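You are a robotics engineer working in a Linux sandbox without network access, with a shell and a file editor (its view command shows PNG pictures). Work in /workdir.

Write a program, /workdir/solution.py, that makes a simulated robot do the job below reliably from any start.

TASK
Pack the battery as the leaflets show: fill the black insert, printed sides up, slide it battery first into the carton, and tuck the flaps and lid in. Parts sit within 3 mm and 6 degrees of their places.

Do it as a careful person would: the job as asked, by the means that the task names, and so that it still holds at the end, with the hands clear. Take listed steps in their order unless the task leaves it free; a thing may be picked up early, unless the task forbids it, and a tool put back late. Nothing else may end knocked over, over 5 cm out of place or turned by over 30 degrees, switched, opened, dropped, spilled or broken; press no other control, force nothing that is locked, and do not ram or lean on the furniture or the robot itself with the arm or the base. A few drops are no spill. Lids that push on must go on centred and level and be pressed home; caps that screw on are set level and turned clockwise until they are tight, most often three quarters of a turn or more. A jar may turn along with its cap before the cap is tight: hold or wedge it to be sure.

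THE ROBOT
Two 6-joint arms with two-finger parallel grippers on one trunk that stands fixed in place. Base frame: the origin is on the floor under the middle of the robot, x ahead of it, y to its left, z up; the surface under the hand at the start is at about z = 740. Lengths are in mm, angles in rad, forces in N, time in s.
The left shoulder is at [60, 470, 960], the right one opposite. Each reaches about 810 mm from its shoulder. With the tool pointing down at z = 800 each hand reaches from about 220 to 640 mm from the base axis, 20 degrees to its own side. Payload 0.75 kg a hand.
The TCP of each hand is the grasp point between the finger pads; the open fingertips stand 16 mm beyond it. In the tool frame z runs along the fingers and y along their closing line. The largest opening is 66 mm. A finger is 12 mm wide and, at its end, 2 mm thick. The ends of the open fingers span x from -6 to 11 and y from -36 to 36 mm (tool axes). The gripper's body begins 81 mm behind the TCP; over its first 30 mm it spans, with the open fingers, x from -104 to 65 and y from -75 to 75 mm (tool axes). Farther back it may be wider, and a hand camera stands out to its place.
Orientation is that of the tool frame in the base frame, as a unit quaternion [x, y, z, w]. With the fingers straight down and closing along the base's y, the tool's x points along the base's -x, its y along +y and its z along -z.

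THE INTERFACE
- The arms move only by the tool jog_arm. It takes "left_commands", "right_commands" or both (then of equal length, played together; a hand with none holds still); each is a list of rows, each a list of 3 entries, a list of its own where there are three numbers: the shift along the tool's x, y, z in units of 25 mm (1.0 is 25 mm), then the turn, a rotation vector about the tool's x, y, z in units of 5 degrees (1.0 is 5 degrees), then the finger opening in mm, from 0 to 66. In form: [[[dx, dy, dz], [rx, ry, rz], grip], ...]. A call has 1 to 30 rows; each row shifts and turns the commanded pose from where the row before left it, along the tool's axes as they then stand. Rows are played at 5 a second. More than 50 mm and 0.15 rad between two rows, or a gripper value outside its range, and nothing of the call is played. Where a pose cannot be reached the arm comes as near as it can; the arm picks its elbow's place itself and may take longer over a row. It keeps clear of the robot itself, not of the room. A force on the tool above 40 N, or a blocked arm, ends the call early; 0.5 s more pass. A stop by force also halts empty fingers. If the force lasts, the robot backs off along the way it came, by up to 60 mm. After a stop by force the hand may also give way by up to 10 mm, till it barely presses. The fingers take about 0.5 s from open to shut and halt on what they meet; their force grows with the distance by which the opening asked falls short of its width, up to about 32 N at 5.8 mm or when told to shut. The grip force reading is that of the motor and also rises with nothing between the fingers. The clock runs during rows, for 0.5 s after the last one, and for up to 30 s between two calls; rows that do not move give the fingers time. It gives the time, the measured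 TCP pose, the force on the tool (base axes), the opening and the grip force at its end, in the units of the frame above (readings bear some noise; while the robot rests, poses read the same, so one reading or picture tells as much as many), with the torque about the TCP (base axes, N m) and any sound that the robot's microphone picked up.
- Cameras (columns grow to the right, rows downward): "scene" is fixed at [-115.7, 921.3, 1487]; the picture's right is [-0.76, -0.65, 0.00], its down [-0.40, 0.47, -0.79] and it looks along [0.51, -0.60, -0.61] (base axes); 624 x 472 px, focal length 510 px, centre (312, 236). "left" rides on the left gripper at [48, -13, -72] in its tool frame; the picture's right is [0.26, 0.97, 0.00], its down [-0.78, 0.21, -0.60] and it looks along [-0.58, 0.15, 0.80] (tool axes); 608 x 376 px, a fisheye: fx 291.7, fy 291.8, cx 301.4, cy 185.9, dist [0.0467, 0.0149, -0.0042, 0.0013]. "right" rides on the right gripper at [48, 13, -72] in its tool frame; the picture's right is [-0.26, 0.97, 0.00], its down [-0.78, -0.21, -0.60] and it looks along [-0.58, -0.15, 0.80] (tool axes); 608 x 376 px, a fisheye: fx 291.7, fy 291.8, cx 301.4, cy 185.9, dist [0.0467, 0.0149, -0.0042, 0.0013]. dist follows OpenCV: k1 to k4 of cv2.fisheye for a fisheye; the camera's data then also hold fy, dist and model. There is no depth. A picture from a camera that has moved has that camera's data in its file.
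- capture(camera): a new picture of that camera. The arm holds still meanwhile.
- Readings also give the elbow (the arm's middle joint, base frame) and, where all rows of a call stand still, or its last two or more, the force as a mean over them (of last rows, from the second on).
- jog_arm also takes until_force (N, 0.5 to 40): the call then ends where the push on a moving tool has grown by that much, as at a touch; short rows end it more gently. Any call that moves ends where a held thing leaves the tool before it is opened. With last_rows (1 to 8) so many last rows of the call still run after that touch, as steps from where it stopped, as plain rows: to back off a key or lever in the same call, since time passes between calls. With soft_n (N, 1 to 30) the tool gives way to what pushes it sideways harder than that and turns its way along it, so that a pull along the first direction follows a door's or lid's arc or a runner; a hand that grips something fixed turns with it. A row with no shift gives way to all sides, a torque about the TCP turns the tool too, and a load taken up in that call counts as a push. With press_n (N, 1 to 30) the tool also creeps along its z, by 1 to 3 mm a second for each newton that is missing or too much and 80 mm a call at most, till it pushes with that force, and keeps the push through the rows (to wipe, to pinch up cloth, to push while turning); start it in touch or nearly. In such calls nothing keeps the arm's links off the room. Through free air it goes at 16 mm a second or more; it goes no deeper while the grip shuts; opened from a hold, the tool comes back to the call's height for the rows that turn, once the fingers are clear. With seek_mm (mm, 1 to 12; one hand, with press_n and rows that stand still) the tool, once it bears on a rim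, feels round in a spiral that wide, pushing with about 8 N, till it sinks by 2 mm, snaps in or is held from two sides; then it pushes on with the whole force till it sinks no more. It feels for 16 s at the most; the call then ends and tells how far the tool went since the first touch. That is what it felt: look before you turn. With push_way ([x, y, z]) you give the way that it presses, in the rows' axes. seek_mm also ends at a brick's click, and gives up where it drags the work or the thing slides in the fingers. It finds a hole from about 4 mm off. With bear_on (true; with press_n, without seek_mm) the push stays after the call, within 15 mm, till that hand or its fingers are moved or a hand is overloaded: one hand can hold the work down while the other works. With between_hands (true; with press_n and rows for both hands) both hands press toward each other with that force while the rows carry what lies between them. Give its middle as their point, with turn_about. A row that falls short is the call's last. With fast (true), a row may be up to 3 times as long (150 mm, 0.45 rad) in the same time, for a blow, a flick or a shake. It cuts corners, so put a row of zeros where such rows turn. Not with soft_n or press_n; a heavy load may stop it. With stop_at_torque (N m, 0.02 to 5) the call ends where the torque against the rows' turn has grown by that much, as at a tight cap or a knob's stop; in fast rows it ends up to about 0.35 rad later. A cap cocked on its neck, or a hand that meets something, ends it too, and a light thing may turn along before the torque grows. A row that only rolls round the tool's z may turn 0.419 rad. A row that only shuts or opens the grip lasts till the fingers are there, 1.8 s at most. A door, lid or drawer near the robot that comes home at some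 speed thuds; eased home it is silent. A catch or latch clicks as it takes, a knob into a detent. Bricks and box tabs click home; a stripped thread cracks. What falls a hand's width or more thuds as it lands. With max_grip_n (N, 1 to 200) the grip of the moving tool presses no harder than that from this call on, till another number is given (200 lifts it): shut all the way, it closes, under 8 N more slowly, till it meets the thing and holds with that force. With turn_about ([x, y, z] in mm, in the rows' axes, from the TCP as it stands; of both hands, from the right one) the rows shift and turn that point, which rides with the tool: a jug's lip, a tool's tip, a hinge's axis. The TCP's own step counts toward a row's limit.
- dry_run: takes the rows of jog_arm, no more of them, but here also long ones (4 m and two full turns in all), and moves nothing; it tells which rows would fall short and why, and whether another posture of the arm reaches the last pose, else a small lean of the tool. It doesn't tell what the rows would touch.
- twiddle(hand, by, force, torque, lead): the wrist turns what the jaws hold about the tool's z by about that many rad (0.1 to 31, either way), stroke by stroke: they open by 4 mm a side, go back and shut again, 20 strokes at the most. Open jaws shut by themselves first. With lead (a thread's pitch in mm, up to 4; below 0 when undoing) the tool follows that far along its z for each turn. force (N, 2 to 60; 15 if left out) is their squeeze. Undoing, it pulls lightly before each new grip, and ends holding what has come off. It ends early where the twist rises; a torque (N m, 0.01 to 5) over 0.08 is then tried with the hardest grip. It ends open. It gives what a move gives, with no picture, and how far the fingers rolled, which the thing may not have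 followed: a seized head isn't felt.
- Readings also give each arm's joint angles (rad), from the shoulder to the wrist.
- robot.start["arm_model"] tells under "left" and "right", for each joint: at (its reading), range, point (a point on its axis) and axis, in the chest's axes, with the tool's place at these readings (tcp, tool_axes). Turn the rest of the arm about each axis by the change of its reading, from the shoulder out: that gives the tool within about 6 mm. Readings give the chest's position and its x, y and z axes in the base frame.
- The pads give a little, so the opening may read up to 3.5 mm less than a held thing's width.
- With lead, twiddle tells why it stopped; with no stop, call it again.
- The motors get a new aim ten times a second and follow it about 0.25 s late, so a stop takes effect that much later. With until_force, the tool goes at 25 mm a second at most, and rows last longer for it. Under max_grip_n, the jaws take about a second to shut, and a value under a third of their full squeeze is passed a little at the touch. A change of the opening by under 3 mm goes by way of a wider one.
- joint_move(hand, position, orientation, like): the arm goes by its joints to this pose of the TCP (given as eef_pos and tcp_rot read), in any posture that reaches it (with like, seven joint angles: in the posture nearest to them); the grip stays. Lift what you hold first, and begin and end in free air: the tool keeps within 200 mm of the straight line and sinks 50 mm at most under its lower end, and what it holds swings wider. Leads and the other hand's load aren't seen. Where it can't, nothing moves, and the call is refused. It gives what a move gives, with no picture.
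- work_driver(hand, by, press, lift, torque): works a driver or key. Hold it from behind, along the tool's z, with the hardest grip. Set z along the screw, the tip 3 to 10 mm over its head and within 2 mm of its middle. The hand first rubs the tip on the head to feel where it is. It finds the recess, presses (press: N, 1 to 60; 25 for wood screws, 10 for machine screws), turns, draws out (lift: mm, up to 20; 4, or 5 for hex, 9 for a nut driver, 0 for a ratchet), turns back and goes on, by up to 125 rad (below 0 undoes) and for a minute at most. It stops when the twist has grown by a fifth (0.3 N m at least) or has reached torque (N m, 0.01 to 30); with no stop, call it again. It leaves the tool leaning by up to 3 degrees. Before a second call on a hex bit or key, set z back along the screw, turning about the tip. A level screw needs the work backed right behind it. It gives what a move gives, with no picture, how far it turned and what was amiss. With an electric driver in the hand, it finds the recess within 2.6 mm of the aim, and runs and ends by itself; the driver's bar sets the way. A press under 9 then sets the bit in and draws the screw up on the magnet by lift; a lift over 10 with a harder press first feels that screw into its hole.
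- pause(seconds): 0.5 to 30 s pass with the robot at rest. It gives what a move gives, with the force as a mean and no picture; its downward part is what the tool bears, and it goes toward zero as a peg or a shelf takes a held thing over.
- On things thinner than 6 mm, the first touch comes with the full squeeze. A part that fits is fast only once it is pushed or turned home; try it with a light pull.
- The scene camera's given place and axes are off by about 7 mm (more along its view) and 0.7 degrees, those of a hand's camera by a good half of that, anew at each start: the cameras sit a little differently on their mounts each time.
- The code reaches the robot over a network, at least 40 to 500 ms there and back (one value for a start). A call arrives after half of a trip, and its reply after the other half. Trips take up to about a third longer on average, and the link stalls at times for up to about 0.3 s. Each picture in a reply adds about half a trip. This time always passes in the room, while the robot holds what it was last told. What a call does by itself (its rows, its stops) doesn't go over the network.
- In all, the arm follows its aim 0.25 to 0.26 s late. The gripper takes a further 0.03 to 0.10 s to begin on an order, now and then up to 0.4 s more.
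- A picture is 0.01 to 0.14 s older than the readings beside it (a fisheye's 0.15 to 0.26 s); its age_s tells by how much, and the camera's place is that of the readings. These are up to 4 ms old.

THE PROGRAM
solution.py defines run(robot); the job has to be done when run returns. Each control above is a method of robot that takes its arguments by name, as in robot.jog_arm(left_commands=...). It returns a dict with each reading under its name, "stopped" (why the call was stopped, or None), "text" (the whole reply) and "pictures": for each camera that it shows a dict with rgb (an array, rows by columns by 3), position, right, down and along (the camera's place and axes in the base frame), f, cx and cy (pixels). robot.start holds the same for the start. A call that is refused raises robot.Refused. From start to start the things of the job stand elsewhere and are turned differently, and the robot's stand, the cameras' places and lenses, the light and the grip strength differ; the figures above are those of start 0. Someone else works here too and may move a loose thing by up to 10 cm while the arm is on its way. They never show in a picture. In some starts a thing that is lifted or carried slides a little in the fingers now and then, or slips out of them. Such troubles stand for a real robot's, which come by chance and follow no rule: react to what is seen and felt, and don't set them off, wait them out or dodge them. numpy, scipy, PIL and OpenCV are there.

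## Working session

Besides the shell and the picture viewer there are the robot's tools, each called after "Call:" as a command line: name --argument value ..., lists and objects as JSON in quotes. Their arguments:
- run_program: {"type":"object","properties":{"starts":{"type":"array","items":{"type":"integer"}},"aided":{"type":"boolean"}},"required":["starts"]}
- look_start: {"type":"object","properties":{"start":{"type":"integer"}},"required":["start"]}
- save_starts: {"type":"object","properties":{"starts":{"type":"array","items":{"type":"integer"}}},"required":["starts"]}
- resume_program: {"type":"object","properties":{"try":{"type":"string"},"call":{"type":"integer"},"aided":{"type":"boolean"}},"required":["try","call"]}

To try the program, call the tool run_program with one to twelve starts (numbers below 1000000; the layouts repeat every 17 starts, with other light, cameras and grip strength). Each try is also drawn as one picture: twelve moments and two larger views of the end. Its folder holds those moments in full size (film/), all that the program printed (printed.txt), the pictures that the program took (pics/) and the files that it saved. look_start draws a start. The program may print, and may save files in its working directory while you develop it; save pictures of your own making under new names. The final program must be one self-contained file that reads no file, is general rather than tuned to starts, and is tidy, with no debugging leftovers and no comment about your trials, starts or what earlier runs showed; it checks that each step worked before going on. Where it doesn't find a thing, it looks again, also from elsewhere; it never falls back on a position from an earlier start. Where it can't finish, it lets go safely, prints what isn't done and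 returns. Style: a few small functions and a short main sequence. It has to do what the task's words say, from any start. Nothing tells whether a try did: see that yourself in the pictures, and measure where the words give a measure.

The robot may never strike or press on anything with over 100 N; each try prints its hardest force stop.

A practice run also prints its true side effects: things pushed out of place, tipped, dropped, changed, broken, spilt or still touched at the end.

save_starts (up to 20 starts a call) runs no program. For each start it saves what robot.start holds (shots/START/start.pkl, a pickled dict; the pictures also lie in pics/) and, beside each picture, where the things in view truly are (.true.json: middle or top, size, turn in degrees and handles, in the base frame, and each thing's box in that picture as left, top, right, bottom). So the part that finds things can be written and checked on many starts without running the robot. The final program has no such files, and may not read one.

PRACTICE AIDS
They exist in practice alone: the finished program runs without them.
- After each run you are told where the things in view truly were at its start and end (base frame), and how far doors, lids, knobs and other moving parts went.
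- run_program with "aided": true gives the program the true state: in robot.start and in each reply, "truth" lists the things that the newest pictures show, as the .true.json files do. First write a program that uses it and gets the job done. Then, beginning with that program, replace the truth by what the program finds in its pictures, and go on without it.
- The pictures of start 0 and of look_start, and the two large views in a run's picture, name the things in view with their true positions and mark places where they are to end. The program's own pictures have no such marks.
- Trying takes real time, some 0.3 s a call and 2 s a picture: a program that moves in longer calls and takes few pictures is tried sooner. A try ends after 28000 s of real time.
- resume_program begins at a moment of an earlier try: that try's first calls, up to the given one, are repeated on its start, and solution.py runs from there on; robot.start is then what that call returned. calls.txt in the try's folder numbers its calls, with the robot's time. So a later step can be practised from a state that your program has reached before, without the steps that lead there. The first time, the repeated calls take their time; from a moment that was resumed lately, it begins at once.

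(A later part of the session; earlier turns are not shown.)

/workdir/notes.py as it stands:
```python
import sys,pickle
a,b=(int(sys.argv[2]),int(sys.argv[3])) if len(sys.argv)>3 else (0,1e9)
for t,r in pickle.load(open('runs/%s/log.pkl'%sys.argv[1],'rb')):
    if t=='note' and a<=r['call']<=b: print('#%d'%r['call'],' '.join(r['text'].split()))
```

Call:
run_program --starts '[2040,2041,2042,2043,2044,2045,2046,2047]' --aided true

```text
start 2040: the program ran to its end; ended at 827 s after 440 calls; force stops 0; side effects: none; picture: runs/086_start2040/film.png
truly, at the start (base frame, mm): pocket insert middle [276.0, 124.0, 747.0], turned 93.0 degrees; replacement battery middle [418.0, 294.0, 762.0], turned -81.0 degrees; warranty booklet middle [446.0, 106.0, 761.0], turned -81.0 degrees; adhesive strip pack middle [403.0, 191.0, 761.0], turned -81.0 degrees; adhesive strip pack middle [462.0, 200.0, 761.0], turned -81.0 degrees; open battery carton middle [370.0, 490.0, 780.0], turned 180.0 degrees; tuck tongue middle [369.0, 366.0, 768.0], turned to 80.0 degrees (shut -20.0, open 90.0); carton lid middle [369.0, 381.0, 769.0], turned to 100.0 degrees (shut 0.0, open 175.0); dust flap middle [425.0, 382.0, 781.0], turned to 105.0 degrees (shut 0.0, open 150.0); parts rest middle [431.0, 205.0, 750.0], turned -81.0 degrees; leaflet middle [670.0, 57.0, 873.0], turned -90.0 degrees; white cell nest middle [525.0, -288.0, 746.0], turned -90.0 degrees
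truly, at the end (base frame, mm): open battery carton middle [371.0, 490.0, 780.0], turned 180.0 degrees; tuck tongue middle [371.0, 394.0, 788.0], turned to -7.4 degrees (shut -20.0, open 90.0); carton lid middle [371.0, 388.0, 780.0], turned to 11.5 degrees (shut 0.0, open 175.0); yellow cell nest middle [525.0, -458.0, 746.0], turned -90.0 degrees; blue cell nest middle [525.0, -373.0, 746.0], turned -90.0 degrees; white cell nest middle [525.0, -288.0, 746.0], turned -90.0 degrees; parts rest middle [431.0, 205.0, 750.0], turned -81.0 degrees; long sample battery middle [675.0, -453.0, 762.0], turned 0.0 degrees; short sample battery middle [675.0, -375.0, 762.0], turned 0.0 degrees; cell rest middle [675.0, -375.0, 750.0], turned -90.0 degrees; slim sample battery middle [675.0, -297.0, 762.0], turned 0.0 degrees; leaflet middle [723.0, 527.0, 873.0], turned -95.0 degrees
truly, parts that move: tuck tongue turns from -20 (shut) to 90 (open) degrees: 80 at the start, -25 to 80 on the way, -7.4 at the end; carton lid turns from 0 (shut) to 175 (open) degrees: 100 at the start, -0 to 119.5 on the way, 11.5 at the end; dust flap turns from 0 (shut) to 150 (open) degrees: 105 at the start, 5.7 to 105 on the way, 5.7 at the end; dust flap turns from 0 (shut) to 150 (open) degrees: 105 at the start, 105 to 105 on the way, 105 at the end; dust flap turns from 0 (shut) to 150 (open) degrees: 105 at the start, 105 to 105 on the way, 105 at the end; dust flap turns from 0 (shut) to 150 (open) degrees: 105 at the start, 105 to 105 on the way, 105 at the end; dust flap turns from 0 (shut) to 150 (open) degrees: 105 at the start, 105 to 105 on the way, 105 at the end; dust flap turns from 0 (shut) to 150 (open) degrees: 105 at the start, 105 to 105 on the way, 105 at the end
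#39 Trying again: DROP insert at [325. 125. 809.]
#69 Trying again: row 30 (left hand): the held thing left the tool
#279 Trying again: DROP insert at [353. 164. 787.]
#440 The battery is packed.

start 2041: the program ran to its end; ended at 981 s after 471 calls; force stops 0; side effects: none; picture: runs/086_start2041/film.png
truly, at the start (base frame, mm): pocket insert middle [335.0, 31.0, 747.0], turned -99.0 degrees; replacement battery middle [479.0, 58.0, 762.0], turned -88.0 degrees; warranty booklet middle [487.0, -132.0, 761.0], turned -88.0 degrees; adhesive strip pack middle [453.0, -43.0, 761.0], turned -88.0 degrees; adhesive strip pack middle [513.0, -41.0, 761.0], turned -88.0 degrees; open battery carton middle [370.0, 340.0, 780.0], turned 180.0 degrees; dust flap middle [314.0, 232.0, 781.0], turned to 105.0 degrees (shut 0.0, open 150.0); tuck tongue middle [370.0, 216.0, 768.0], turned to 80.0 degrees (shut -20.0, open 90.0); carton lid middle [370.0, 231.0, 769.0], turned to 100.0 degrees (shut 0.0, open 175.0); dust flap middle [426.0, 232.0, 781.0], turned to 105.0 degrees (shut 0.0, open 150.0); parts rest middle [483.0, -32.0, 750.0], turned -88.0 degrees; leaflet middle [675.0, -81.0, 873.0], turned -88.0 degrees; white cell nest middle [525.0, -438.0, 746.0], turned -90.0 degrees
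truly, at the end (base frame, mm): open battery carton middle [369.0, 340.0, 780.0], turned 180.0 degrees; tuck tongue middle [369.0, 244.0, 788.0], turned to -7.4 degrees (shut -20.0, open 90.0); carton lid middle [369.0, 238.0, 780.0], turned to 11.5 degrees (shut 0.0, open 175.0); white cell nest middle [525.0, -438.0, 746.0], turned -90.0 degrees; blue cell nest middle [525.0, -523.0, 746.0], turned -90.0 degrees; yellow cell nest middle [525.0, -608.0, 746.0], turned -90.0 degrees; slim sample battery middle [675.0, -447.0, 762.0], turned 0.0 degrees; short sample battery middle [675.0, -525.0, 762.0], turned 0.0 degrees; cell rest middle [675.0, -525.0, 750.0], turned -90.0 degrees; leaflet middle [736.0, 385.0, 873.0], turned -91.0 degrees; folded red t-shirt middle [420.0, 798.0, 769.0], turned -89.0 degrees; long sample battery middle [675.0, -603.0, 762.0], turned 0.0 degrees; folded grey t-shirt middle [416.0, 788.0, 749.0], turned -91.0 degrees
truly, parts that move: dust flap turns from 0 (shut) to 150 (open) degrees: 105 at the start, 25.2 to 105 on the way, 25.2 at the end; tuck tongue turns from -20 (shut) to 90 (open) degrees: 80 at the start, -25 to 80 on the way, -7.4 at the end; carton lid turns from 0 (shut) to 175 (open) degrees: 100 at the start, -0 to 100.2 on the way, 11.5 at the end; dust flap turns from 0 (shut) to 150 (open) degrees: 105 at the start, 105 to 105 on the way, 105 at the end; dust flap turns from 0 (shut) to 150 (open) degrees: 105 at the start, 105 to 105 on the way, 105 at the end; dust flap turns from 0 (shut) to 150 (open) degrees: 105 at the start, -0 to 105 on the way, 5.7 at the end; dust flap turns from 0 (shut) to 150 (open) degrees: 105 at the start, -0 to 105 on the way, 5.7 at the end; dust flap turns from 0 (shut)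 to 150 (open) degrees: 1.7 at the start, 1.7 to 1.7 on the way, 1.7 at the end
#58 Trying again: DROP strip pack at [415. -30. 782.]
#90 Trying again: DROP strip pack at [508. -44. 780.]
#130 Trying again: row 12 (right hand): the held thing left the tool
#243 Trying again: DROP booklet at [ 468. -120.  779.]
#298 Trying again: DROP battery at [433.  54. 778.]
#340 Trying again: row 5 (left hand): the held thing left the tool
#368 Trying again: row 6 (left hand): the held thing left the tool
#471 The battery is packed.

start 2042: the program ran to its end; ended at 827 s after 395 calls; force stops 0; side effects: none; picture: runs/086_start2042/film.png
truly, at the start (base frame, mm): pocket insert middle [345.0, -54.0, 747.0], turned 83.0 degrees; replacement battery middle [489.0, 77.0, 762.0], turned -93.0 degrees; warranty booklet middle [480.0, -113.0, 761.0], turned -93.0 degrees; adhesive strip pack middle [454.0, -22.0, 761.0], turned -93.0 degrees; adhesive strip pack middle [514.0, -25.0, 761.0], turned -93.0 degrees; open battery carton middle [370.0, 440.0, 780.0], turned 180.0 degrees; white cell nest middle [525.0, -338.0, 746.0], turned -90.0 degrees; parts rest middle [485.0, -13.0, 750.0], turned -93.0 degrees; tuck tongue middle [370.0, 316.0, 768.0], turned to 80.0 degrees (shut -20.0, open 90.0); carton lid middle [370.0, 331.0, 769.0], turned to 100.0 degrees (shut 0.0, open 175.0); blue cell nest middle [525.0, -423.0, 746.0], turned -90.0 degrees; dust flap middle [426.0, 332.0, 781.0], turned to 105.0 degrees (shut 0.0, open 150.0); slim sample battery middle [675.0, -347.0, 762.0], turned 0.0 degrees; yellow cell nest middle [525.0, -508.0, 746.0], turned -90.0 degrees
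truly, at the end (base frame, mm): open battery carton middle [369.0, 440.0, 780.0], turned 180.0 degrees; tuck tongue middle [369.0, 343.0, 788.0], turned to -7.5 degrees (shut -20.0, open 90.0); carton lid middle [369.0, 338.0, 780.0], turned to 11.7 degrees (shut 0.0, open 175.0); leaflet middle [603.0, 482.0, 873.0], turned -97.0 degrees; blue cell nest middle [525.0, -423.0, 746.0], turned -90.0 degrees; yellow cell nest middle [525.0, -508.0, 746.0], turned -90.0 degrees; white cell nest middle [525.0, -338.0, 746.0], turned -90.0 degrees; short sample battery middle [675.0, -425.0, 762.0], turned 0.0 degrees; long sample battery middle [675.0, -503.0, 762.0], turned 0.0 degrees; slim sample battery middle [675.0, -347.0, 762.0], turned 0.0 degrees; cell rest middle [675.0, -425.0, 750.0], turned -90.0 degrees
truly, parts that move: tuck tongue turns from -20 (shut) to 90 (open) degrees: 80 at the start, -25 to 80 on the way, -7.5 at the end; carton lid turns from 0 (shut) to 175 (open) degrees: 100 at the start, -0 to 100.2 on the way, 11.7 at the end; dust flap turns from 0 (shut) to 150 (open) degrees: 105 at the start, 5.8 to 105 on the way, 5.8 at the end; dust flap turns from 0 (shut) to 150 (open) degrees: 105 at the start, -0 to 105 on the way, 5.8 at the end; dust flap turns from 0 (shut) to 150 (open) degrees: 105 at the start, 105 to 105 on the way, 105 at the end; dust flap turns from 0 (shut) to 150 (open) degrees: 105 at the start, 105 to 105 on the way, 105 at the end; dust flap turns from 0 (shut) to 150 (open) degrees: 105 at the start, 105 to 105 on the way, 105 at the end; dust flap turns from 0 (shut) to 150 (open) degrees: 105 at the start, 105 to 105 on the way, 105 at the end
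#47 Trying again: DROP insert at [339.  72. 810.]
#147 Trying again: DROP booklet at [357.   8. 779.]
#211 Trying again: row 14 (left hand): the held thing left the tool
#284 Trying again: DROP insert at [347. 103. 785.]
#395 The battery is packed.

start 2043: the program ran to its end; ended at 679 s after 361 calls; force stops 0; side effects: none; picture: runs/086_start2043/film.png
truly, at the start (base frame, mm): pocket insert middle [255.0, 59.0, 747.0], turned -95.0 degrees; replacement battery middle [392.0, 47.0, 762.0], turned -79.0 degrees; warranty booklet middle [430.0, -139.0, 761.0], turned -79.0 degrees; adhesive strip pack middle [383.0, -57.0, 761.0], turned -79.0 degrees; adhesive strip pack middle [441.0, -45.0, 761.0], turned -79.0 degrees; open battery carton middle [320.0, 340.0, 780.0], turned 180.0 degrees; dust flap middle [376.0, 232.0, 781.0], turned to 105.0 degrees (shut 0.0, open 150.0); tuck tongue middle [320.0, 216.0, 768.0], turned to 80.0 degrees (shut -20.0, open 90.0); carton lid middle [320.0, 231.0, 769.0], turned to 100.0 degrees (shut 0.0, open 175.0); parts rest middle [410.0, -41.0, 750.0], turned -79.0 degrees; leaflet middle [655.0, 375.0, 873.0], turned -82.0 degrees
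truly, at the end (base frame, mm): open battery carton middle [320.0, 340.0, 780.0], turned 180.0 degrees; tuck tongue middle [320.0, 244.0, 788.0], turned to -7.3 degrees (shut -20.0, open 90.0); carton lid middle [320.0, 238.0, 780.0], turned to 11.4 degrees (shut 0.0, open 175.0); white cell nest middle [475.0, -438.0, 746.0], turned -90.0 degrees; blue cell nest middle [475.0, -523.0, 746.0], turned -90.0 degrees; yellow cell nest middle [475.0, -608.0, 746.0], turned -90.0 degrees; leaflet middle [655.0, 375.0, 873.0], turned -82.0 degrees; slim sample battery middle [625.0, -447.0, 762.0], turned 0.0 degrees; short sample battery middle [625.0, -525.0, 762.0], turned 0.0 degrees; cell rest middle [625.0, -525.0, 750.0], turned -90.0 degrees; long sample battery middle [625.0, -603.0, 762.0], turned 0.0 degrees
truly, parts that move: dust flap turns from 0 (shut) to 150 (open) degrees: 105 at the start, 5.7 to 105 on the way, 5.7 at the end; tuck tongue turns from -20 (shut) to 90 (open) degrees: 80 at the start, -25 to 80.1 on the way, -7.3 at the end; carton lid turns from 0 (shut) to 175 (open) degrees: 100 at the start, -0 to 100.2 on the way, 11.4 at the end; dust flap turns from 0 (shut) to 150 (open) degrees: 105 at the start, -0 to 105 on the way, 5.7 at the end; dust flap turns from 0 (shut) to 150 (open) degrees: 105 at the start, -0 to 105 on the way, 5.7 at the end; dust flap turns from 0 (shut) to 150 (open) degrees: 105 at the start, 105 to 105 on the way, 105 at the end; dust flap turns from 0 (shut) to 150 (open) degrees: 105 at the start, 105 to 105 on the way, 105 at the end; dust flap turns from 0 (shut) to 150 (open) degrees: 105 at the start, 105 to 105 on the way, 105 at the end
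#45 Trying again: row 13 (left hand): the held thing left the tool
#76 Trying again: DROP strip pack at [377. -54. 783.]
#219 Trying again: DROP battery at [394.  43. 768.]
#361 The battery is packed.

start 2044: the program ran to its end; ended at 698 s after 378 calls; force stops 0; side effects: none; picture: runs/086_start2044/film.png
truly, at the start (base frame, mm): pocket insert middle [242.0, 241.0, 747.0], turned -99.0 degrees; replacement battery middle [450.0, 200.0, 762.0], turned -91.0 degrees; warranty booklet middle [447.0, 10.0, 761.0], turned -91.0 degrees; adhesive strip pack middle [419.0, 101.0, 761.0], turned -91.0 degrees; adhesive strip pack middle [479.0, 100.0, 761.0], turned -91.0 degrees; open battery carton middle [320.0, 490.0, 780.0], turned 180.0 degrees; parts rest middle [449.0, 110.0, 750.0], turned -91.0 degrees; dust flap middle [376.0, 382.0, 781.0], turned to 105.0 degrees (shut 0.0, open 150.0); tuck tongue middle [320.0, 366.0, 768.0], turned to 80.0 degrees (shut -20.0, open 90.0); carton lid middle [320.0, 381.0, 769.0], turned to 100.0 degrees (shut 0.0, open 175.0); dust flap middle [264.0, 382.0, 781.0], turned to 105.0 degrees (shut 0.0, open 150.0); white cell nest middle [475.0, -288.0, 746.0], turned -90.0 degrees; leaflet middle [675.0, 70.0, 873.0], turned -90.0 degrees; leaflet middle [673.0, 528.0, 873.0], turned -101.0 degrees
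truly, at the end (base frame, mm): open battery carton middle [320.0, 490.0, 780.0], turned -180.0 degrees; tuck tongue middle [320.0, 394.0, 788.0], turned to -7.4 degrees (shut -20.0, open 90.0); carton lid middle [320.0, 388.0, 780.0], turned to 11.5 degrees (shut 0.0, open 175.0); yellow cell nest middle [475.0, -458.0, 746.0], turned -90.0 degrees; blue cell nest middle [475.0, -373.0, 746.0], turned -90.0 degrees; white cell nest middle [475.0, -288.0, 746.0], turned -90.0 degrees; long sample battery middle [625.0, -453.0, 762.0], turned 0.0 degrees; short sample battery middle [625.0, -375.0, 762.0], turned 0.0 degrees; cell rest middle [625.0, -375.0, 750.0], turned -90.0 degrees; leaflet middle [673.0, 528.0, 873.0], turned -101.0 degrees; slim sample battery middle [625.0, -297.0, 762.0], turned 0.0 degrees; parts rest middle [449.0, 110.0, 750.0], turned -91.0 degrees
truly, parts that move: dust flap turns from 0 (shut) to 150 (open) degrees: 105 at the start, 1.7 to 105 on the way, 1.7 at the end; tuck tongue turns from -20 (shut) to 90 (open) degrees: 80 at the start, -25 to 80 on the way, -7.4 at the end; carton lid turns from 0 (shut) to 175 (open) degrees: 100 at the start, -0 to 100.1 on the way, 11.5 at the end; dust flap turns from 0 (shut) to 150 (open) degrees: 105 at the start, -0 to 105 on the way, 5.7 at the end; dust flap turns from 0 (shut) to 150 (open) degrees: 105 at the start, 5.7 to 105 on the way, 5.7 at the end; dust flap turns from 0 (shut) to 150 (open) degrees: 105 at the start, 105 to 105 on the way, 105 at the end; dust flap turns from 0 (shut) to 150 (open) degrees: 105 at the start, -0 to 105 on the way, 5.7 at the end; dust flap turns from 0 (shut) to 150 (open) degrees: 105 at the start, 105 to 105 on the way, 105 at the end
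#136 Trying again: DROP booklet at [392.  97. 783.]
#167 Trying again: the booklet is not held
#269 Trying again: DROP insert at [336. 202. 785.]
#378 The battery is packed.

start 2045: the program ran to its end; ended at 909 s after 438 calls; force stops 0; side effects: none; picture: runs/086_start2045/film.png
truly, at the start (base frame, mm): pocket insert middle [331.0, 127.0, 747.0], turned -102.0 degrees; replacement battery middle [490.0, 247.0, 762.0], turned -91.0 degrees; warranty booklet middle [486.0, 57.0, 761.0], turned -91.0 degrees; adhesive strip pack middle [458.0, 148.0, 761.0], turned -91.0 degrees; adhesive strip pack middle [518.0, 147.0, 761.0], turned -91.0 degrees; open battery carton middle [420.0, 440.0, 780.0], turned 180.0 degrees; dust flap middle [364.0, 332.0, 781.0], turned to 105.0 degrees (shut 0.0, open 150.0); tuck tongue middle [420.0, 316.0, 768.0], turned to 80.0 degrees (shut -20.0, open 90.0); carton lid middle [420.0, 331.0, 769.0], turned to 100.0 degrees (shut 0.0, open 175.0); dust flap middle [476.0, 332.0, 781.0], turned to 105.0 degrees (shut 0.0, open 150.0); parts rest middle [488.0, 157.0, 750.0], turned -91.0 degrees; leaflet middle [740.0, 30.0, 873.0], turned -88.0 degrees
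truly, at the end (base frame, mm): open battery carton middle [420.0, 440.0, 780.0], turned -180.0 degrees; tuck tongue middle [420.0, 344.0, 788.0], turned to -7.4 degrees (shut -20.0, open 90.0); carton lid middle [420.0, 338.0, 780.0], turned to 11.5 degrees (shut 0.0, open 175.0); blue cell nest middle [575.0, -423.0, 746.0], turned -90.0 degrees; yellow cell nest middle [575.0, -508.0, 746.0], turned -90.0 degrees; white cell nest middle [575.0, -338.0, 746.0], turned -90.0 degrees; parts rest middle [488.0, 157.0, 750.0], turned -91.0 degrees; leaflet middle [728.0, 488.0, 873.0], turned -88.0 degrees
truly, parts that move: dust flap turns from 0 (shut) to 150 (open) degrees: 105 at the start, -0 to 105 on the way, 5.7 at the end; tuck tongue turns from -20 (shut) to 90 (open) degrees: 80 at the start, -25 to 80.1 on the way, -7.4 at the end; carton lid turns from 0 (shut) to 175 (open) degrees: 100 at the start, -0 to 100.2 on the way, 11.5 at the end; dust flap turns from 0 (shut) to 150 (open) degrees: 105 at the start, 105 to 105 on the way, 105 at the end; dust flap turns from 0 (shut) to 150 (open) degrees: 105 at the start, 105 to 105 on the way, 105 at the end; dust flap turns from 0 (shut) to 150 (open) degrees: 105 at the start, -0 to 105 on the way, 5.7 at the end; dust flap turns from 0 (shut) to 150 (open) degrees: 105 at the start, 105 to 105 on the way, 105 at the end; dust flap turns from 0 (shut) to 150 (open) degrees: 105 at the start, 105 to 105 on the way, 105 at the end
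#66 Trying again: DROP strip pack at [385.  74. 780.]
#80 Trying again: the strip pack had to be nudged
#163 Trying again: DROP booklet at [448.  65. 779.]
#204 Trying again: the booklet does not lie in its pocket
#268 Trying again: DROP battery at [338. 218. 780.]
#341 Trying again: DROP insert at [378. 173. 785.]
#438 The battery is packed.

start 2046: the program ran to its end; ended at 802 s after 391 calls; force stops 0; side effects: none; picture: runs/086_start2046/film.png
truly, at the start (base frame, mm): pocket insert middle [270.0, 175.0, 747.0], turned -78.0 degrees; replacement battery middle [421.0, 94.0, 762.0], turned -87.0 degrees; warranty booklet middle [429.0, -96.0, 761.0], turned -87.0 degrees; adhesive strip pack middle [395.0, -7.0, 761.0], turned -87.0 degrees; adhesive strip pack middle [455.0, -4.0, 761.0], turned -87.0 degrees; open battery carton middle [320.0, 390.0, 780.0], turned 180.0 degrees; dust flap middle [376.0, 282.0, 781.0], turned to 105.0 degrees (shut 0.0, open 150.0); carton lid middle [320.0, 281.0, 769.0], turned to 100.0 degrees (shut 0.0, open 175.0); tuck tongue middle [320.0, 266.0, 768.0], turned to 80.0 degrees (shut -20.0, open 90.0); dust flap middle [264.0, 282.0, 781.0], turned to 105.0 degrees (shut 0.0, open 150.0); leaflet middle [633.0, 426.0, 873.0], turned -89.0 degrees; parts rest middle [425.0, 4.0, 750.0], turned -87.0 degrees; leaflet middle [615.0, -36.0, 873.0], turned -95.0 degrees
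truly, at the end (base frame, mm): open battery carton middle [320.0, 390.0, 780.0], turned 180.0 degrees; tuck tongue middle [320.0, 294.0, 788.0], turned to -7.4 degrees (shut -20.0, open 90.0); carton lid middle [320.0, 288.0, 780.0], turned to 11.5 degrees (shut 0.0, open 175.0); white cell nest middle [475.0, -388.0, 746.0], turned -90.0 degrees; blue cell nest middle [475.0, -473.0, 746.0], turned -90.0 degrees; yellow cell nest middle [475.0, -558.0, 746.0], turned -90.0 degrees; leaflet middle [633.0, 426.0, 873.0], turned -89.0 degrees; slim sample battery middle [625.0, -397.0, 762.0], turned 0.0 degrees; short sample battery middle [625.0, -475.0, 762.0], turned 0.0 degrees; cell rest middle [625.0, -475.0, 750.0], turned -90.0 degrees; long sample battery middle [625.0, -553.0, 762.0], turned 0.0 degrees
truly, parts that move: dust flap turns from 0 (shut) to 150 (open) degrees: 105 at the start, 105 to 105 on the way, 105 at the end; carton lid turns from 0 (shut) to 175 (open) degrees: 100 at the start, -0 to 100.3 on the way, 11.5 at the end; tuck tongue turns from -20 (shut) to 90 (open) degrees: 80 at the start, -25 to 80.1 on the way, -7.4 at the end; dust flap turns from 0 (shut) to 150 (open) degrees: 105 at the start, -0 to 105 on the way, 5.7 at the end; dust flap turns from 0 (shut) to 150 (open) degrees: 105 at the start, 5.7 to 105 on the way, 5.7 at the end; dust flap turns from 0 (shut) to 150 (open) degrees: 105 at the start, -0 to 105 on the way, 5.7 at the end; dust flap turns from 0 (shut) to 150 (open) degrees: 105 at the start, 105 to 105 on the way, 105 at the end
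#58 Trying again: DROP strip pack at [292.  23. 780.]
#107 Trying again: DROP strip pack at [383.  22. 780.]
#125 Trying again: the strip pack had to be nudged
#155 Trying again: the strip pack is not held
#298 Trying again: DROP insert at [303.  87. 785.]
#391 The battery is packed.

start 2047: the program ran to its end; ended at 1024 s after 448 calls; force stops 0; side effects: none; picture: runs/086_start2047/film.png
truly, at the start (base frame, mm): pocket insert middle [237.0, 213.0, 747.0], turned -111.0 degrees; replacement battery middle [449.0, 155.0, 762.0], turned -88.0 degrees; warranty booklet middle [457.0, -35.0, 761.0], turned -88.0 degrees; adhesive strip pack middle [423.0, 53.0, 761.0], turned -88.0 degrees; adhesive strip pack middle [483.0, 56.0, 761.0], turned -88.0 degrees; open battery carton middle [320.0, 490.0, 780.0], turned 180.0 degrees; tuck tongue middle [320.0, 366.0, 768.0], turned to 80.0 degrees (shut -20.0, open 90.0); carton lid middle [320.0, 381.0, 769.0], turned to 100.0 degrees (shut 0.0, open 175.0); dust flap middle [264.0, 382.0, 781.0], turned to 105.0 degrees (shut 0.0, open 150.0); yellow cell nest middle [475.0, -458.0, 746.0], turned -90.0 degrees; leaflet middle [549.0, 523.0, 873.0], turned -97.0 degrees; blue cell nest middle [475.0, -373.0, 746.0], turned -90.0 degrees; long sample battery middle [625.0, -453.0, 762.0], turned 0.0 degrees; parts rest middle [452.0, 65.0, 750.0], turned -88.0 degrees; short sample battery middle [625.0, -375.0, 762.0], turned 0.0 degrees; cell rest middle [625.0, -375.0, 750.0], turned -90.0 degrees
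truly, at the end (base frame, mm): open battery carton middle [320.0, 490.0, 780.0], turned 180.0 degrees; tuck tongue middle [320.0, 394.0, 788.0], turned to -7.5 degrees (shut -20.0, open 90.0); carton lid middle [320.0, 388.0, 780.0], turned to 11.7 degrees (shut 0.0, open 175.0); leaflet middle [549.0, 523.0, 873.0], turned -97.0 degrees; yellow cell nest middle [475.0, -458.0, 746.0], turned -90.0 degrees; blue cell nest middle [475.0, -373.0, 746.0], turned -90.0 degrees; white cell nest middle [475.0, -288.0, 746.0], turned -90.0 degrees; long sample battery middle [625.0, -453.0, 762.0], turned 0.0 degrees; short sample battery middle [625.0, -375.0, 762.0], turned 0.0 degrees; cell rest middle [625.0, -375.0, 750.0], turned -90.0 degrees; slim sample battery middle [625.0, -297.0, 762.0], turned 0.0 degrees
truly, parts that move: tuck tongue turns from -20 (shut) to 90 (open) degrees: 80 at the start, -25 to 80 on the way, -7.5 at the end; carton lid turns from 0 (shut) to 175 (open) degrees: 100 at the start, -0 to 100.2 on the way, 11.7 at the end; dust flap turns from 0 (shut) to 150 (open) degrees: 105 at the start, 105 to 105 on the way, 105 at the end; dust flap turns from 0 (shut) to 150 (open) degrees: 105 at the start, -0 to 105 on the way, 5.8 at the end; dust flap turns from 0 (shut) to 150 (open) degrees: 105 at the start, 105 to 105 on the way, 105 at the end; dust flap turns from 0 (shut) to 150 (open) degrees: 105 at the start, -0 to 105 on the way, 5.8 at the end; dust flap turns from 0 (shut) to 150 (open) degrees: 105 at the start, 105 to 105 on the way, 105 at the end; dust flap turns from 0 (shut) to 150 (open) degrees: 105 at the start, 105 to 105 on the way, 105 at the end
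#40 Trying again: DROP insert at [327.  33. 790.]
#64 Trying again: DROP strip pack at [402.  40. 782.]
#119 Trying again: row 5 (right hand): the held thing left the tool
#147 Trying again: row 4 (right hand): the held thing left the tool
#219 Trying again: DROP booklet at [325.  -4. 783.]
#277 Trying again: DROP battery at [326. 105. 781.]
#354 Trying again: DROP insert at [316. 233. 789.]
#448 The battery is packed.
```

```bash
cd /workdir && cat ver.py; python3 notes.py 086_start2040 20 110 | cut -c1-220 | grep -v "fingers\|settle" | head -70
```

```text
# ver.py run [first count] -> v/a.png : full insert, flaps, lid of each try
import sys,glob,cv2,numpy as np
runs=sorted(glob.glob('runs/%s_start*'%sys.argv[1]),key=lambda r:int(r.split('start')[1]))
if len(sys.argv)>2: runs=runs[int(sys.argv[2]):][:int(sys.argv[3])]
rows=[]
for r in runs:
    P=sorted(glob.glob(r+'/pics/*.png'),key=lambda p:int(p.split('/')[-1].split('_')[0]))
    row=[]
    for i,box in ((-15,(100,0,520,260)),(-12,(100,0,520,260)),(-3,(150,40,470,238)),(-1,(150,40,470,238))):
        im=cv2.imread(P[i]);x0,y0,x1,y1=box
        im=cv2.resize(im[y0:y1,x0:x1],(350,217),interpolation=cv2.INTER_CUBIC)
        cv2.putText(im,r.split('start')[1]+' '+P[i].split('/')[-1][:-4],(4,14),0,.45,(0,255,255),1);row.append(im)
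    rows.append(np.hstack(row))
cv2.imwrite('v/a.png',np.vstack(rows))
#21 track l insert True 1.00 191/191 [-0.43 -2.23 2.92 -0.44 0.39 -0.2 ]
#23 track l insert True 0.85 151/164 [-0.5 -0.54 0.07 0.06 -0.06 0.05]
#29 GRASP left insert level [277.11 124.08 739.97 -0.06 -0.01 92.64] grip [12.3 0. 9.2 0. 0. 90. ] got [12.28 -0.3 8.93]
#31 hold insert w 15.7 0.91 90/101 [-0.3 0.28 0.19 0.38 0.04 0.05] hand [12.58 -0.53 8.75 -0.15 0.39 90. ]
#39 PRINT Trying again: DROP insert at [325. 125. 809.]
#44 track l parts rest True 0.78 71/87 [-0.11 -1.55 -2.71 -0.3 0.3 0.15]
#44 track l insert True 0.82 218/247 [-0.01 0.01 0.01 -0.11 -0.03 -0.02]
#44 track l insert True 0.82 218/247 [-0. 0. 0. -0. -0.01 -0. ]
#44 ADOPT insert True [331.87 110.73 750.33 -12.06 0.44 126.26] -> [331.86 110.72 750.34 -12.17 0.4 126.25] astray
#46 track l insert True 0.97 170/173 [ 0.44 -0.1 1.3 -0.02 0.72 -0.94]
#48 track l insert True 0.98 164/166 [-0.56 -0.41 0.8 -0.08 0.41 -0.06]
#50 track l insert True 0.96 144/152 [-0.55 -0.14 -0.38 0.37 -0.45 0.05]
#61 GRASP left insert astray [332.74 109.59 750.92 -11.76 0.27 126.25] grip [ 12.3 0. 9.2 0. 0. -90. ] got [12.27 0.16 9.39]
#63 hold insert w 16.1 1.00 101/104 [ 0.29 0.06 -0.22 0.74 -0.33 0.3 ] hand [ 12.04 0.17 9.53 -0.14 -0.87 -90.34]
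#64 jog_arm stopped in row 30 (left hand): the held thing left the tool; the commanded []
#69 PRINT Trying again: the arm was stopped: stopped in row 30 (left hand): the held thing left the tool; the commanded pose is now the measured one
#70 track l parts rest True 0.59 41/70 [-5.43 -0.56 0.37 0.06 0.25 0.57]
#70 track l insert True 0.99 215/217 [-0.01 0. 0. 0.01 -0.02 0. ]
#70 track l insert True 0.99 215/217 [-0. 0. -0. 0. -0. -0.]
#70 ADOPT insert True [313.45 91.7 752.02 0.25 -7.04 24.76] -> [313.44 91.7 752.02 0.26 -7.06 24.76] astray
#72 track l insert True 0.97 199/202 [-0.27 0.38 -0.63 0.04 0.15 -0.11]
#74 track l insert True 0.95 184/188 [ 0.2 0.31 0.09 -0.09 0.08 -0.09]
#76 track l insert True 0.93 163/167 [ 0.26 -0.24 0.64 -0.11 0.13 0.07]
#83 GRASP left insert astray [313.27 91.73 752.32 0.23 -6.88 24.73] grip [ 12.3 10. 10.03 0. 10. -90. ] got [12.28 10.64 10.14]
#85 hold insert w 15.8 1.00 115/115 [-0.45 -2.02 0.87 -1.15 1.06 0.04] hand [ 12.57 12.47 9.76 1.01 11.13 -89.69]
#88 hold insert w 15.8 1.00 114/114 [-0.18 0.34 0.08 -0.35 -0.44 0.01] hand [ 12.82 12.07 9.66 0.56 11.49 -89.79]
#93 track l insert True 0.99 171/172 [ 1.17 0.22 1.57 0.11 -0.64 0.34]
#96 track l parts rest True 0.72 74/81 [ 4.39 -1.07 -1.26 -0.13 0.15 -0.02]
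#96 track l strip pack True 1.00 146/146 [-1.14 -0.21 1.13 -0.16 -0.05 0.26]
#98 track l parts rest False 0.64 60/77 [9.05 0.94 0.53 0.03 0.18 0.07]
#98 track l strip pack True 1.00 146/146 [-0.24 0.74 1.76 0.04 -0.16 0.16]
#103 GRASP left strip pack level [405.25 189.46 760.58 0. -0.02 -81.91] grip [ 0. 0. -0.97 0. 10. 0. ] got [ 0.93 0. -0.94]
#105 hold strip pack w 25.4 1.00 118/118 [ 0.27 -0.05 0.12 -0.17 -0.23 0. ] hand [ 0.66 0.06 -1.07 0.16 10.31 0.11]
#107 hold strip pack w 25.4 1.00 121/121 [ 0.22 0.05 -0.46 -0.25 0. 0.01] hand [ 0.44 0.01 -0.6 0.42 10.3 0.14]
#107 track l insert True 0.94 99/105 [-2.41 -0.88 -1.3 0.08 0.37 -0.16]
#109 hold strip pack w 25.4 1.00 119/119 [ 0.05 0.03 -0.1 -0.02 0.14 -0.01] hand [ 0.39 -0.01 -0.5 0.44 10.16 0.15]
#109 track l insert True 0.95 73/79 [ 0.23 0.56 0.74 0.05 0.08 -0.58]
```

```bash
cd /workdir && python3 notes.py 086_start2040 262 400 | cut -c1-200 | grep -v "fingers" | head -70; python3 ver.py 086 0 4
```

```text
#264 settle 4 [-0.18 -0.1 -0.61] [ 0.1 -0.11 -0.21]
#268 GRASP left insert level [329.2 91.14 740. 0.03 0.02 -81.66] grip [12.3 0. 9.62 0. 5. 90. ] got [12.26 0.92 10.57]
#270 hold insert w 15.9 1.00 101/101 [-0.14 -1.04 -0.44 -0.56 0.35 0.12] hand [12.34 1.83 11.1 -0.55 4.36 89.74]
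#279 PRINT Trying again: DROP insert at [353. 164. 787.]
#280 track l carton True 1.00 106/106 [ 1.19 0.46 1.45 -0.22 -0.03 0.04]
#280 track l parts rest True 0.71 60/84 [-0.39 -0.81 -0.34 -0.14 0.02 0.17]
#282 track l parts rest False 0.55 67/101 [-0.33 0.13 -0.69 -0.1 0.06 0.08]
#284 track l parts rest False 0.54 65/98 [-0.53 0.25 -1.35 -0.17 0.11 0.16]
#286 track l carton True 0.89 110/117 [-0.11 0.23 -0.1 -0.09 -0.06 0.42]
#286 track l parts rest True 0.56 63/96 [-0.41 -0.16 -0.71 -0.05 0.1 -0.04]
#288 track l parts rest True 0.58 71/104 [ 0.36 1.01 -0.24 -0.03 0.01 0.33]
#290 track l parts rest False 0.49 57/89 [-0.52 -1.04 -0.19 -0.04 0.01 -0.25]
#290 track l insert True 0.73 219/264 [ 0.01 0.01 0.07 0.16 -0.05 0.01]
#290 track l insert True 0.74 220/264 [ 0.01 0.02 0.04 -0.03 -0.02 -0.01]
#290 ADOPT insert True [351.14 175.56 751.92 12.47 -1.33 -86.38] -> [351.14 175.55 752.01 12.62 -1.39 -86.39] astray
#291 track l insert True 0.73 218/264 [-0.03 0.31 -0.12 0.31 0.19 0.02]
#291 track l parts rest False 0.48 56/89 [-0.53 -1.09 -0.07 -0.03 0.01 -0.28]
#291 track l battery True 1.00 95/95 [ 0.27 0.09 0.74 -1.22 -0.15 0.11]
#291 track l battery True 1.00 95/95 [ 0.15 0.05 0.34 -0.32 -0.28 0.09]
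#291 ADOPT battery True [346.59 213.18 762.99 6.33 -0.08 -85.72] -> [346.63 212.91 763.74 5.09 -0.3 -85.61] astray
#291 track l insert True 0.73 218/264 [ 0.01 -0.01 -0.06 0.16 0.09 0.01]
#291 misfit battery False [ 1.36 -0.42 1.74 -4.61 2.35 -0.2 ] 1.00 95/95
#292 track l insert True 0.75 222/264 [ 0.22 0.1 -0. -0.21 0.04 0.01]
#292 track l parts rest False 0.48 56/89 [-0.53 -1.08 -0.08 -0.02 0.01 -0.3 ]
#292 track l booklet True 1.00 137/137 [-0.01 -0.07 -0.21 -0.1 0.15 -0.02]
#292 track l booklet True 1.00 137/137 [ 0. -0. -0.01 -0.03 0.04 0. ]
#292 ADOPT booklet True [351.81 125.1 755.74 11.81 -0.56 -86.27] -> [351.79 125.1 755.53 11.7 -0.4 -86.26] astray
#292 track l insert True 0.75 222/264 [ 0.01 -0.03 -0.06 -0.18 0.05 -0. ]
#292 misfit booklet True [ 0.54 -1.66 -3.33 -0.47 0.34 -0.04] 1.00 164/164
#296 track l insert True 0.82 140/171 [-0.77 0.6 1.01 -1.23 -0.27 0.36]
#296 track l insert True 0.82 140/171 [ 0.08 0.04 -0.07 -0.64 0.11 -0.02]
#304 track l insert False 0.33 73/171 [1.66 1.48 2.64 2.71 5.79 0.03]
#304 track l insert True 1.00 155/155 [ 2.62 21.52 -3.2 3.83 1.73 0.24]
#304 track l insert True 1.00 155/155 [ 0.08 0.01 -0.07 0.01 -0. -0. ]
#304 misfit booklet True [-0.75 -1.31 -0.21 -0.28 0.34 -0.03] 0.98 162/164
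#306 track l insert True 0.85 184/203 [-0.28 -0.82 -0.61 -0.01 -0.03 0.07]
#306 track l battery False 0.37 35/93 [-1.06 -1.78 -0.81 -2.33 -2.25 2.24]
#306 track l battery True 0.89 85/95 [ 1.42 19.79 -4.38 10.69 0.01 0.07]
#306 track l battery True 0.96 52/54 [ 0.17 0.01 -0.14 0.72 0.29 -0.16]
#306 track l battery True 0.96 52/54 [ 0.14 -0.01 -0.09 0.51 0.37 -0.17]
#306 track l battery True 0.96 51/53 [-0.01 0.14 0.33 0.39 0.31 -0.15]
#306 ADOPT battery True [365.53 212.16 761.04 15.37 -0.37 -85.61] -> [365.56 211.99 760.91 15.85 0.1 -85.69] astray
#310 track l insert True 1.00 151/151 [ 0.54 -0.52 0.26 0.23 -0.31 -0.25]
#310 track l battery True 0.98 53/54 [ 0.09 0.02 0.34 -0.64 1.12 -0.19]
#312 track l insert True 1.00 148/148 [-0.12 -0.64 -0.55 -0.19 0. 0. ]
#312 track l battery True 0.96 51/53 [ 0.03 -0.15 -0.6 -0.2 1.33 -0.32]
#314 track l insert True 1.00 120/120 [-0.02 0.01 -0.17 -0.64 -0.08 0.06]
#314 track l battery True 0.98 53/54 [ 0.08 0.01 -0.27 -0.83 0.78 -0.22]
#320 settle 4 [-0.35 -0.1 -0.2 ] [-0.23 0.16 -0.28]
#322 GRASP left battery astray [365.62 211.47 761.1 15.72 0.66 -85.71] grip [ 0. 0. -0.67 0. 10. 180. ] got [-0.18 -0. -0.14]
#324 hold battery w 36.4 0.87 76/93 [-0.22 0.04 0.39 0.65 -0.29 0.57] hand [ 0.04 -0.05 -0.54 0.88 9.87 179.87]
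#326 hold battery w 36.4 0.87 78/93 [ 0.01 0.08 0.16 0.34 -0.57 0.16] hand [ 0.03 -0.14 -0.69 1.23 9.3 179.78]
#326 track l insert True 1.00 79/79 [ 0.34 0.72 0.13 -0.65 -0.2 0.81]
#328 hold battery w 36.4 0.90 76/93 [ 0.02 0.03 0.05 0.21 -0.2 0.05] hand [ 0.01 -0.17 -0.75 1.45 9.1 179.77]
#328 track l insert True 1.00 85/85 [-0.37 -1.78 -0.33 -0.57 0.23 -0.08]
#339 settle 11 [-0.76 0.29 0.44] [-0.01 -0.29 -0.5 ]
#351 settle 11 [-0.09 0.09 0.79] [-0.14 -0.27 -0.53]
#355 track l insert True 1.00 117/117 [-0.18 0.36 -0.3 -0.4 -0.1 -0.2 ]
#355 misfit battery True [-0.11 -0.24 1.51 1.25 -0.39 -0.39] 0.90 80/95
#358 track l carton True 0.99 170/171 [-0.75 1.81 2.09 0.03 0.24 -0.52]
#360 track l carton True 0.98 151/152 [ 0.2 -0.31 0.3 -0.05 0.06 0.11]
#363 track l insert True 0.87 170/183 [-1.77 0.16 -1.55 0.04 0.02 0.16]
#365 track l insert True 0.80 155/175 [ 0.47 -0.52 0. 0.14 -0.17 -0.11]
#367 track l insert True 0.89 146/160 [ 0.95 1.39 -0.23 -1.2 0.34 0.09]
#369 settle 0 [-0.37 -0.1 -0.26] [0.15 0.1 0.14]
#373 GRASP left insert astray [372.27 172.21 753.36 15.39 -0.06 -85.42] grip [12.3 0. 9.62 0. 5. 90. ] got [12.24 0.44 10.94]
#375 hold insert w 15.7 1.00 100/102 [-0.14 -0.1 -0.04 -0.89 0.58 0.31] hand [12.27 0.3 11.11 -0.91 3.84 89.4 ]
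#378 hold insert w 15.7 1.00 104/104 [ 0.82 -0.01 -1.28 0.9 -2.92 -0.05] hand [12.07 0.51 11.78 2.01 4.76 89.66]
#378 track l carton True 1.00 78/78 [ 0.54 -0.71 1.03 -0.08 0.12 -0.3 ]
#380 hold insert w 15.7 1.00 104/104 [-0.03 -0.06 0.01 -0.02 -0.1 -0.03] hand [12.13 0.57 11.75 2.11 4.74 89.69]
```

View /workdir/v/a.png

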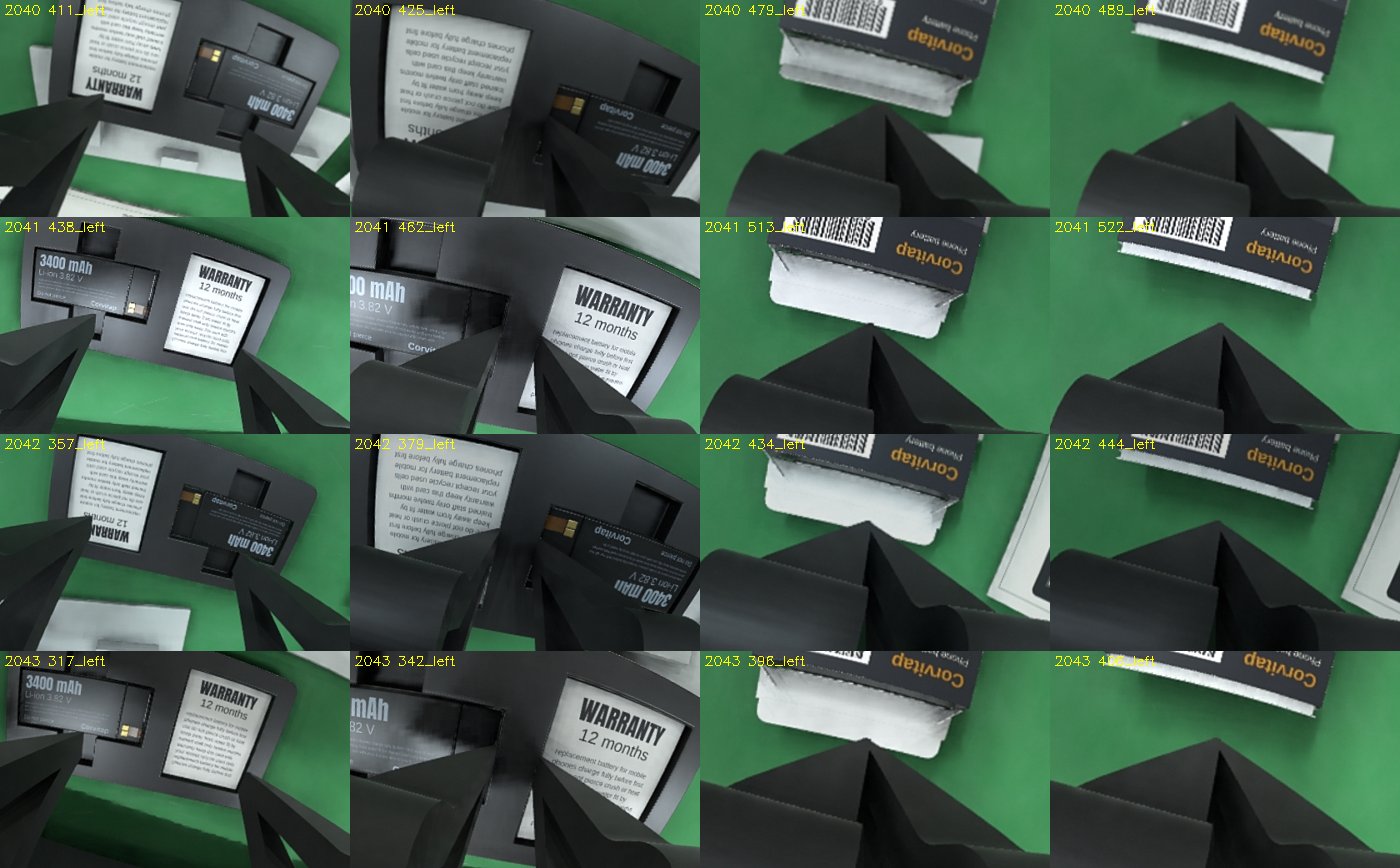

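```bash
cd /workdir && python3 notes.py 086_start2040 380 440 | cut -c1-200 | grep -v "fingers" | head -50
```

```text
#380 hold insert w 15.7 1.00 104/104 [-0.03 -0.06 0.01 -0.02 -0.1 -0.03] hand [12.13 0.57 11.75 2.11 4.74 89.69]
#380 track l carton True 0.97 126/128 [ 0.04 0.71 0.86 -0.13 -0.02 0.19]
#382 hold insert w 15.7 0.98 85/86 [-0.05 0. -0. 0. -0.07 0.05] hand [12.19 0.55 11.74 2.18 4.74 89.65]
#382 track l carton True 0.95 125/129 [ 0.66 0.78 0.51 -0.14 -0.06 0.26]
#387 settle 4 [-0.6 0.17 -0.53] [-0.03 -0.09 -0.14]
#388 slide 11 1 [-0.85 -1.35 -1.03 -0.03 0.09 -0.1 ]
#389 slide 45 1 [ 0.15 -0.72 -1.05 -0.07 -0.02 -0.03]
#390 slide 97 1 [ 1.62 -0.89 1.27 0.28 -0.09 -0.27]
#396 track l insert True 0.94 105/112 [ 0.22 -0.98 0.11 -0.06 2.23 -0.41]
#398 track l insert True 0.94 103/109 [-0.95 -0.89 -0.3 -0.04 -0.3 -0.12]
#400 track l insert True 0.98 100/102 [ 0.56 0.5 -0.7 0.13 -1.25 -0.08]
#405 settle 3 [-0.27 0.03 0.24] [ 0.08 0.14 -0.06]
#407 GRASP left insert astray [371.73 390.6 771.82 0.04 1.1 -91.24] grip [86.5 0. 9.62 0. 5. 90. ] got [86.53 -1.37 9.88]
#409 hold insert w 13.2 0.95 58/60 [ 0.26 -0.17 -1.31 -0.59 -0.17 0.25] hand [86.3 -1.69 10.92 0.32 4.45 89.76]
#409 track l carton True 0.87 41/47 [ 0.64 -1.55 0.47 0. 0.05 -0.06]
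#410 slide 160 1 [-1.32 -1.71 -0.43 0.06 0.08 -0.04]
#420 track l carton True 0.70 123/150 [-3.77 0.85 -1.41 0.11 0.44 -0.32]
#422 jog_arm ['heard: thud']
#425 track l carton True 0.78 135/157 [ 1.5 -1.13 -0.72 -0.09 -0.13 0.39]
#427 jog_arm ['heard: thud']
#430 track l carton True 1.00 118/118 [ 0.09 0.08 0.04 0.05 -0.02 0.63]
#432 track l carton True 0.76 211/242 [ 2.4 2.24 2.02 0.07 -0.17 0.14]
#434 jog_arm ['heard: thud']
#436 jog_arm ['heard: thud, thud, thud']
#439 track l carton True 1.00 116/116 [-1.38 -2.38 -1.54 -0.07 -0.28 0.17]
#439 band (np.float64(-5.75), np.float64(-0.25))
#440 PRINT The battery is packed.
```

```bash
cd /workdir && grep -l "pause\|sleep" dev/*.py; head -3 dev/x?.py dev/y?.py dev/p?.py dev/e?.py | cut -c1-170 | head -120; grep -rh "click" runs/*/printed.txt | head
```

```text
dev/v1.py
dev/x2.py
dev/x3.py
dev/x4.py
dev/x5.py
dev/x6.py
dev/y6.py
dev/y7.py
==> dev/x1.py <==
@guarded
def run(robot):
    L, R = Arm(robot, 'left'), Arm(robot, 'right')

==> dev/x2.py <==
@guarded
def run(robot):
    if RESUME: c, carton = restore(robot)

==> dev/x3.py <==
@guarded
def run(robot):
    c, carton = restore(robot)

==> dev/x4.py <==
@guarded
def run(robot):
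    c, carton = restore(robot)

==> dev/x5.py <==
@guarded
def run(robot):
    c, carton = restore(robot)

==> dev/x6.py <==
def ang(robot, tag):
    T = robot.capture(camera='scene')['truth'] + robot.capture(camera='left')['truth']
    f = lambda n: sorted({(t['pivot'][0], t['now']) for t in T if t['name'] == n})

==> dev/x7.py <==
@guarded
def run(robot):
    cell, = restore(robot)

==> dev/y1.py <==
@guarded
def run(robot):
    cell = Cell(robot)

==> dev/y2.py <==
@guarded
def run(robot):
    cell, parts = restore(robot); L = cell.left

==> dev/y3.py <==
@guarded
def run(robot):
    cell = Cell(robot)

==> dev/y4.py <==
@guarded
def run(robot):
    cell, parts = restore(robot)

==> dev/y5.py <==
@guarded
def run(robot):
    cell, parts = restore(robot)

==> dev/y6.py <==
@guarded
def run(robot):
    c, parts = restore(robot); carton = c.carton

==> dev/y7.py <==
@guarded
def run(robot):
    c, parts = restore(robot); carton = c.carton; start_insert(c); push_home(c); checkpoint("home", c, parts)

==> dev/p1.py <==
def run(robot):
    cell, = restore(robot)
    truth(robot, 'released')

==> dev/p2.py <==
def run(robot):
    cell, = restore(robot)
    _rel = Cell.release

==> dev/p3.py <==
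def run(robot):
    cell, = restore(robot)
    find_strays(cell)

==> dev/p4.py <==
def run(robot):
    cell, = restore(robot)
    def rel(self, arm, place):

==> dev/p5.py <==
def run(robot):
    cell, = restore(robot)
    find_strays(cell)

==> dev/e1.py <==
def run(robot):
    L=Arm(robot,'left');Rr=Arm(robot,'right')
    print([ (t['name'],t['centre']) for t in robot.start['truth']])

==> dev/e2.py <==
def run(robot):
    rng=np.random.default_rng(1)
    A={h:Arm(robot,h) for h in SH}

==> dev/e3.py <==
def run(robot):
    A={h:Arm(robot,h) for h in SH}
    park={'left':[330,430,1000],'right':[330,-430,1000]}

==> dev/e4.py <==
def run(robot):
    A={h:Arm(robot,h) for h in SH}
    T={}
```

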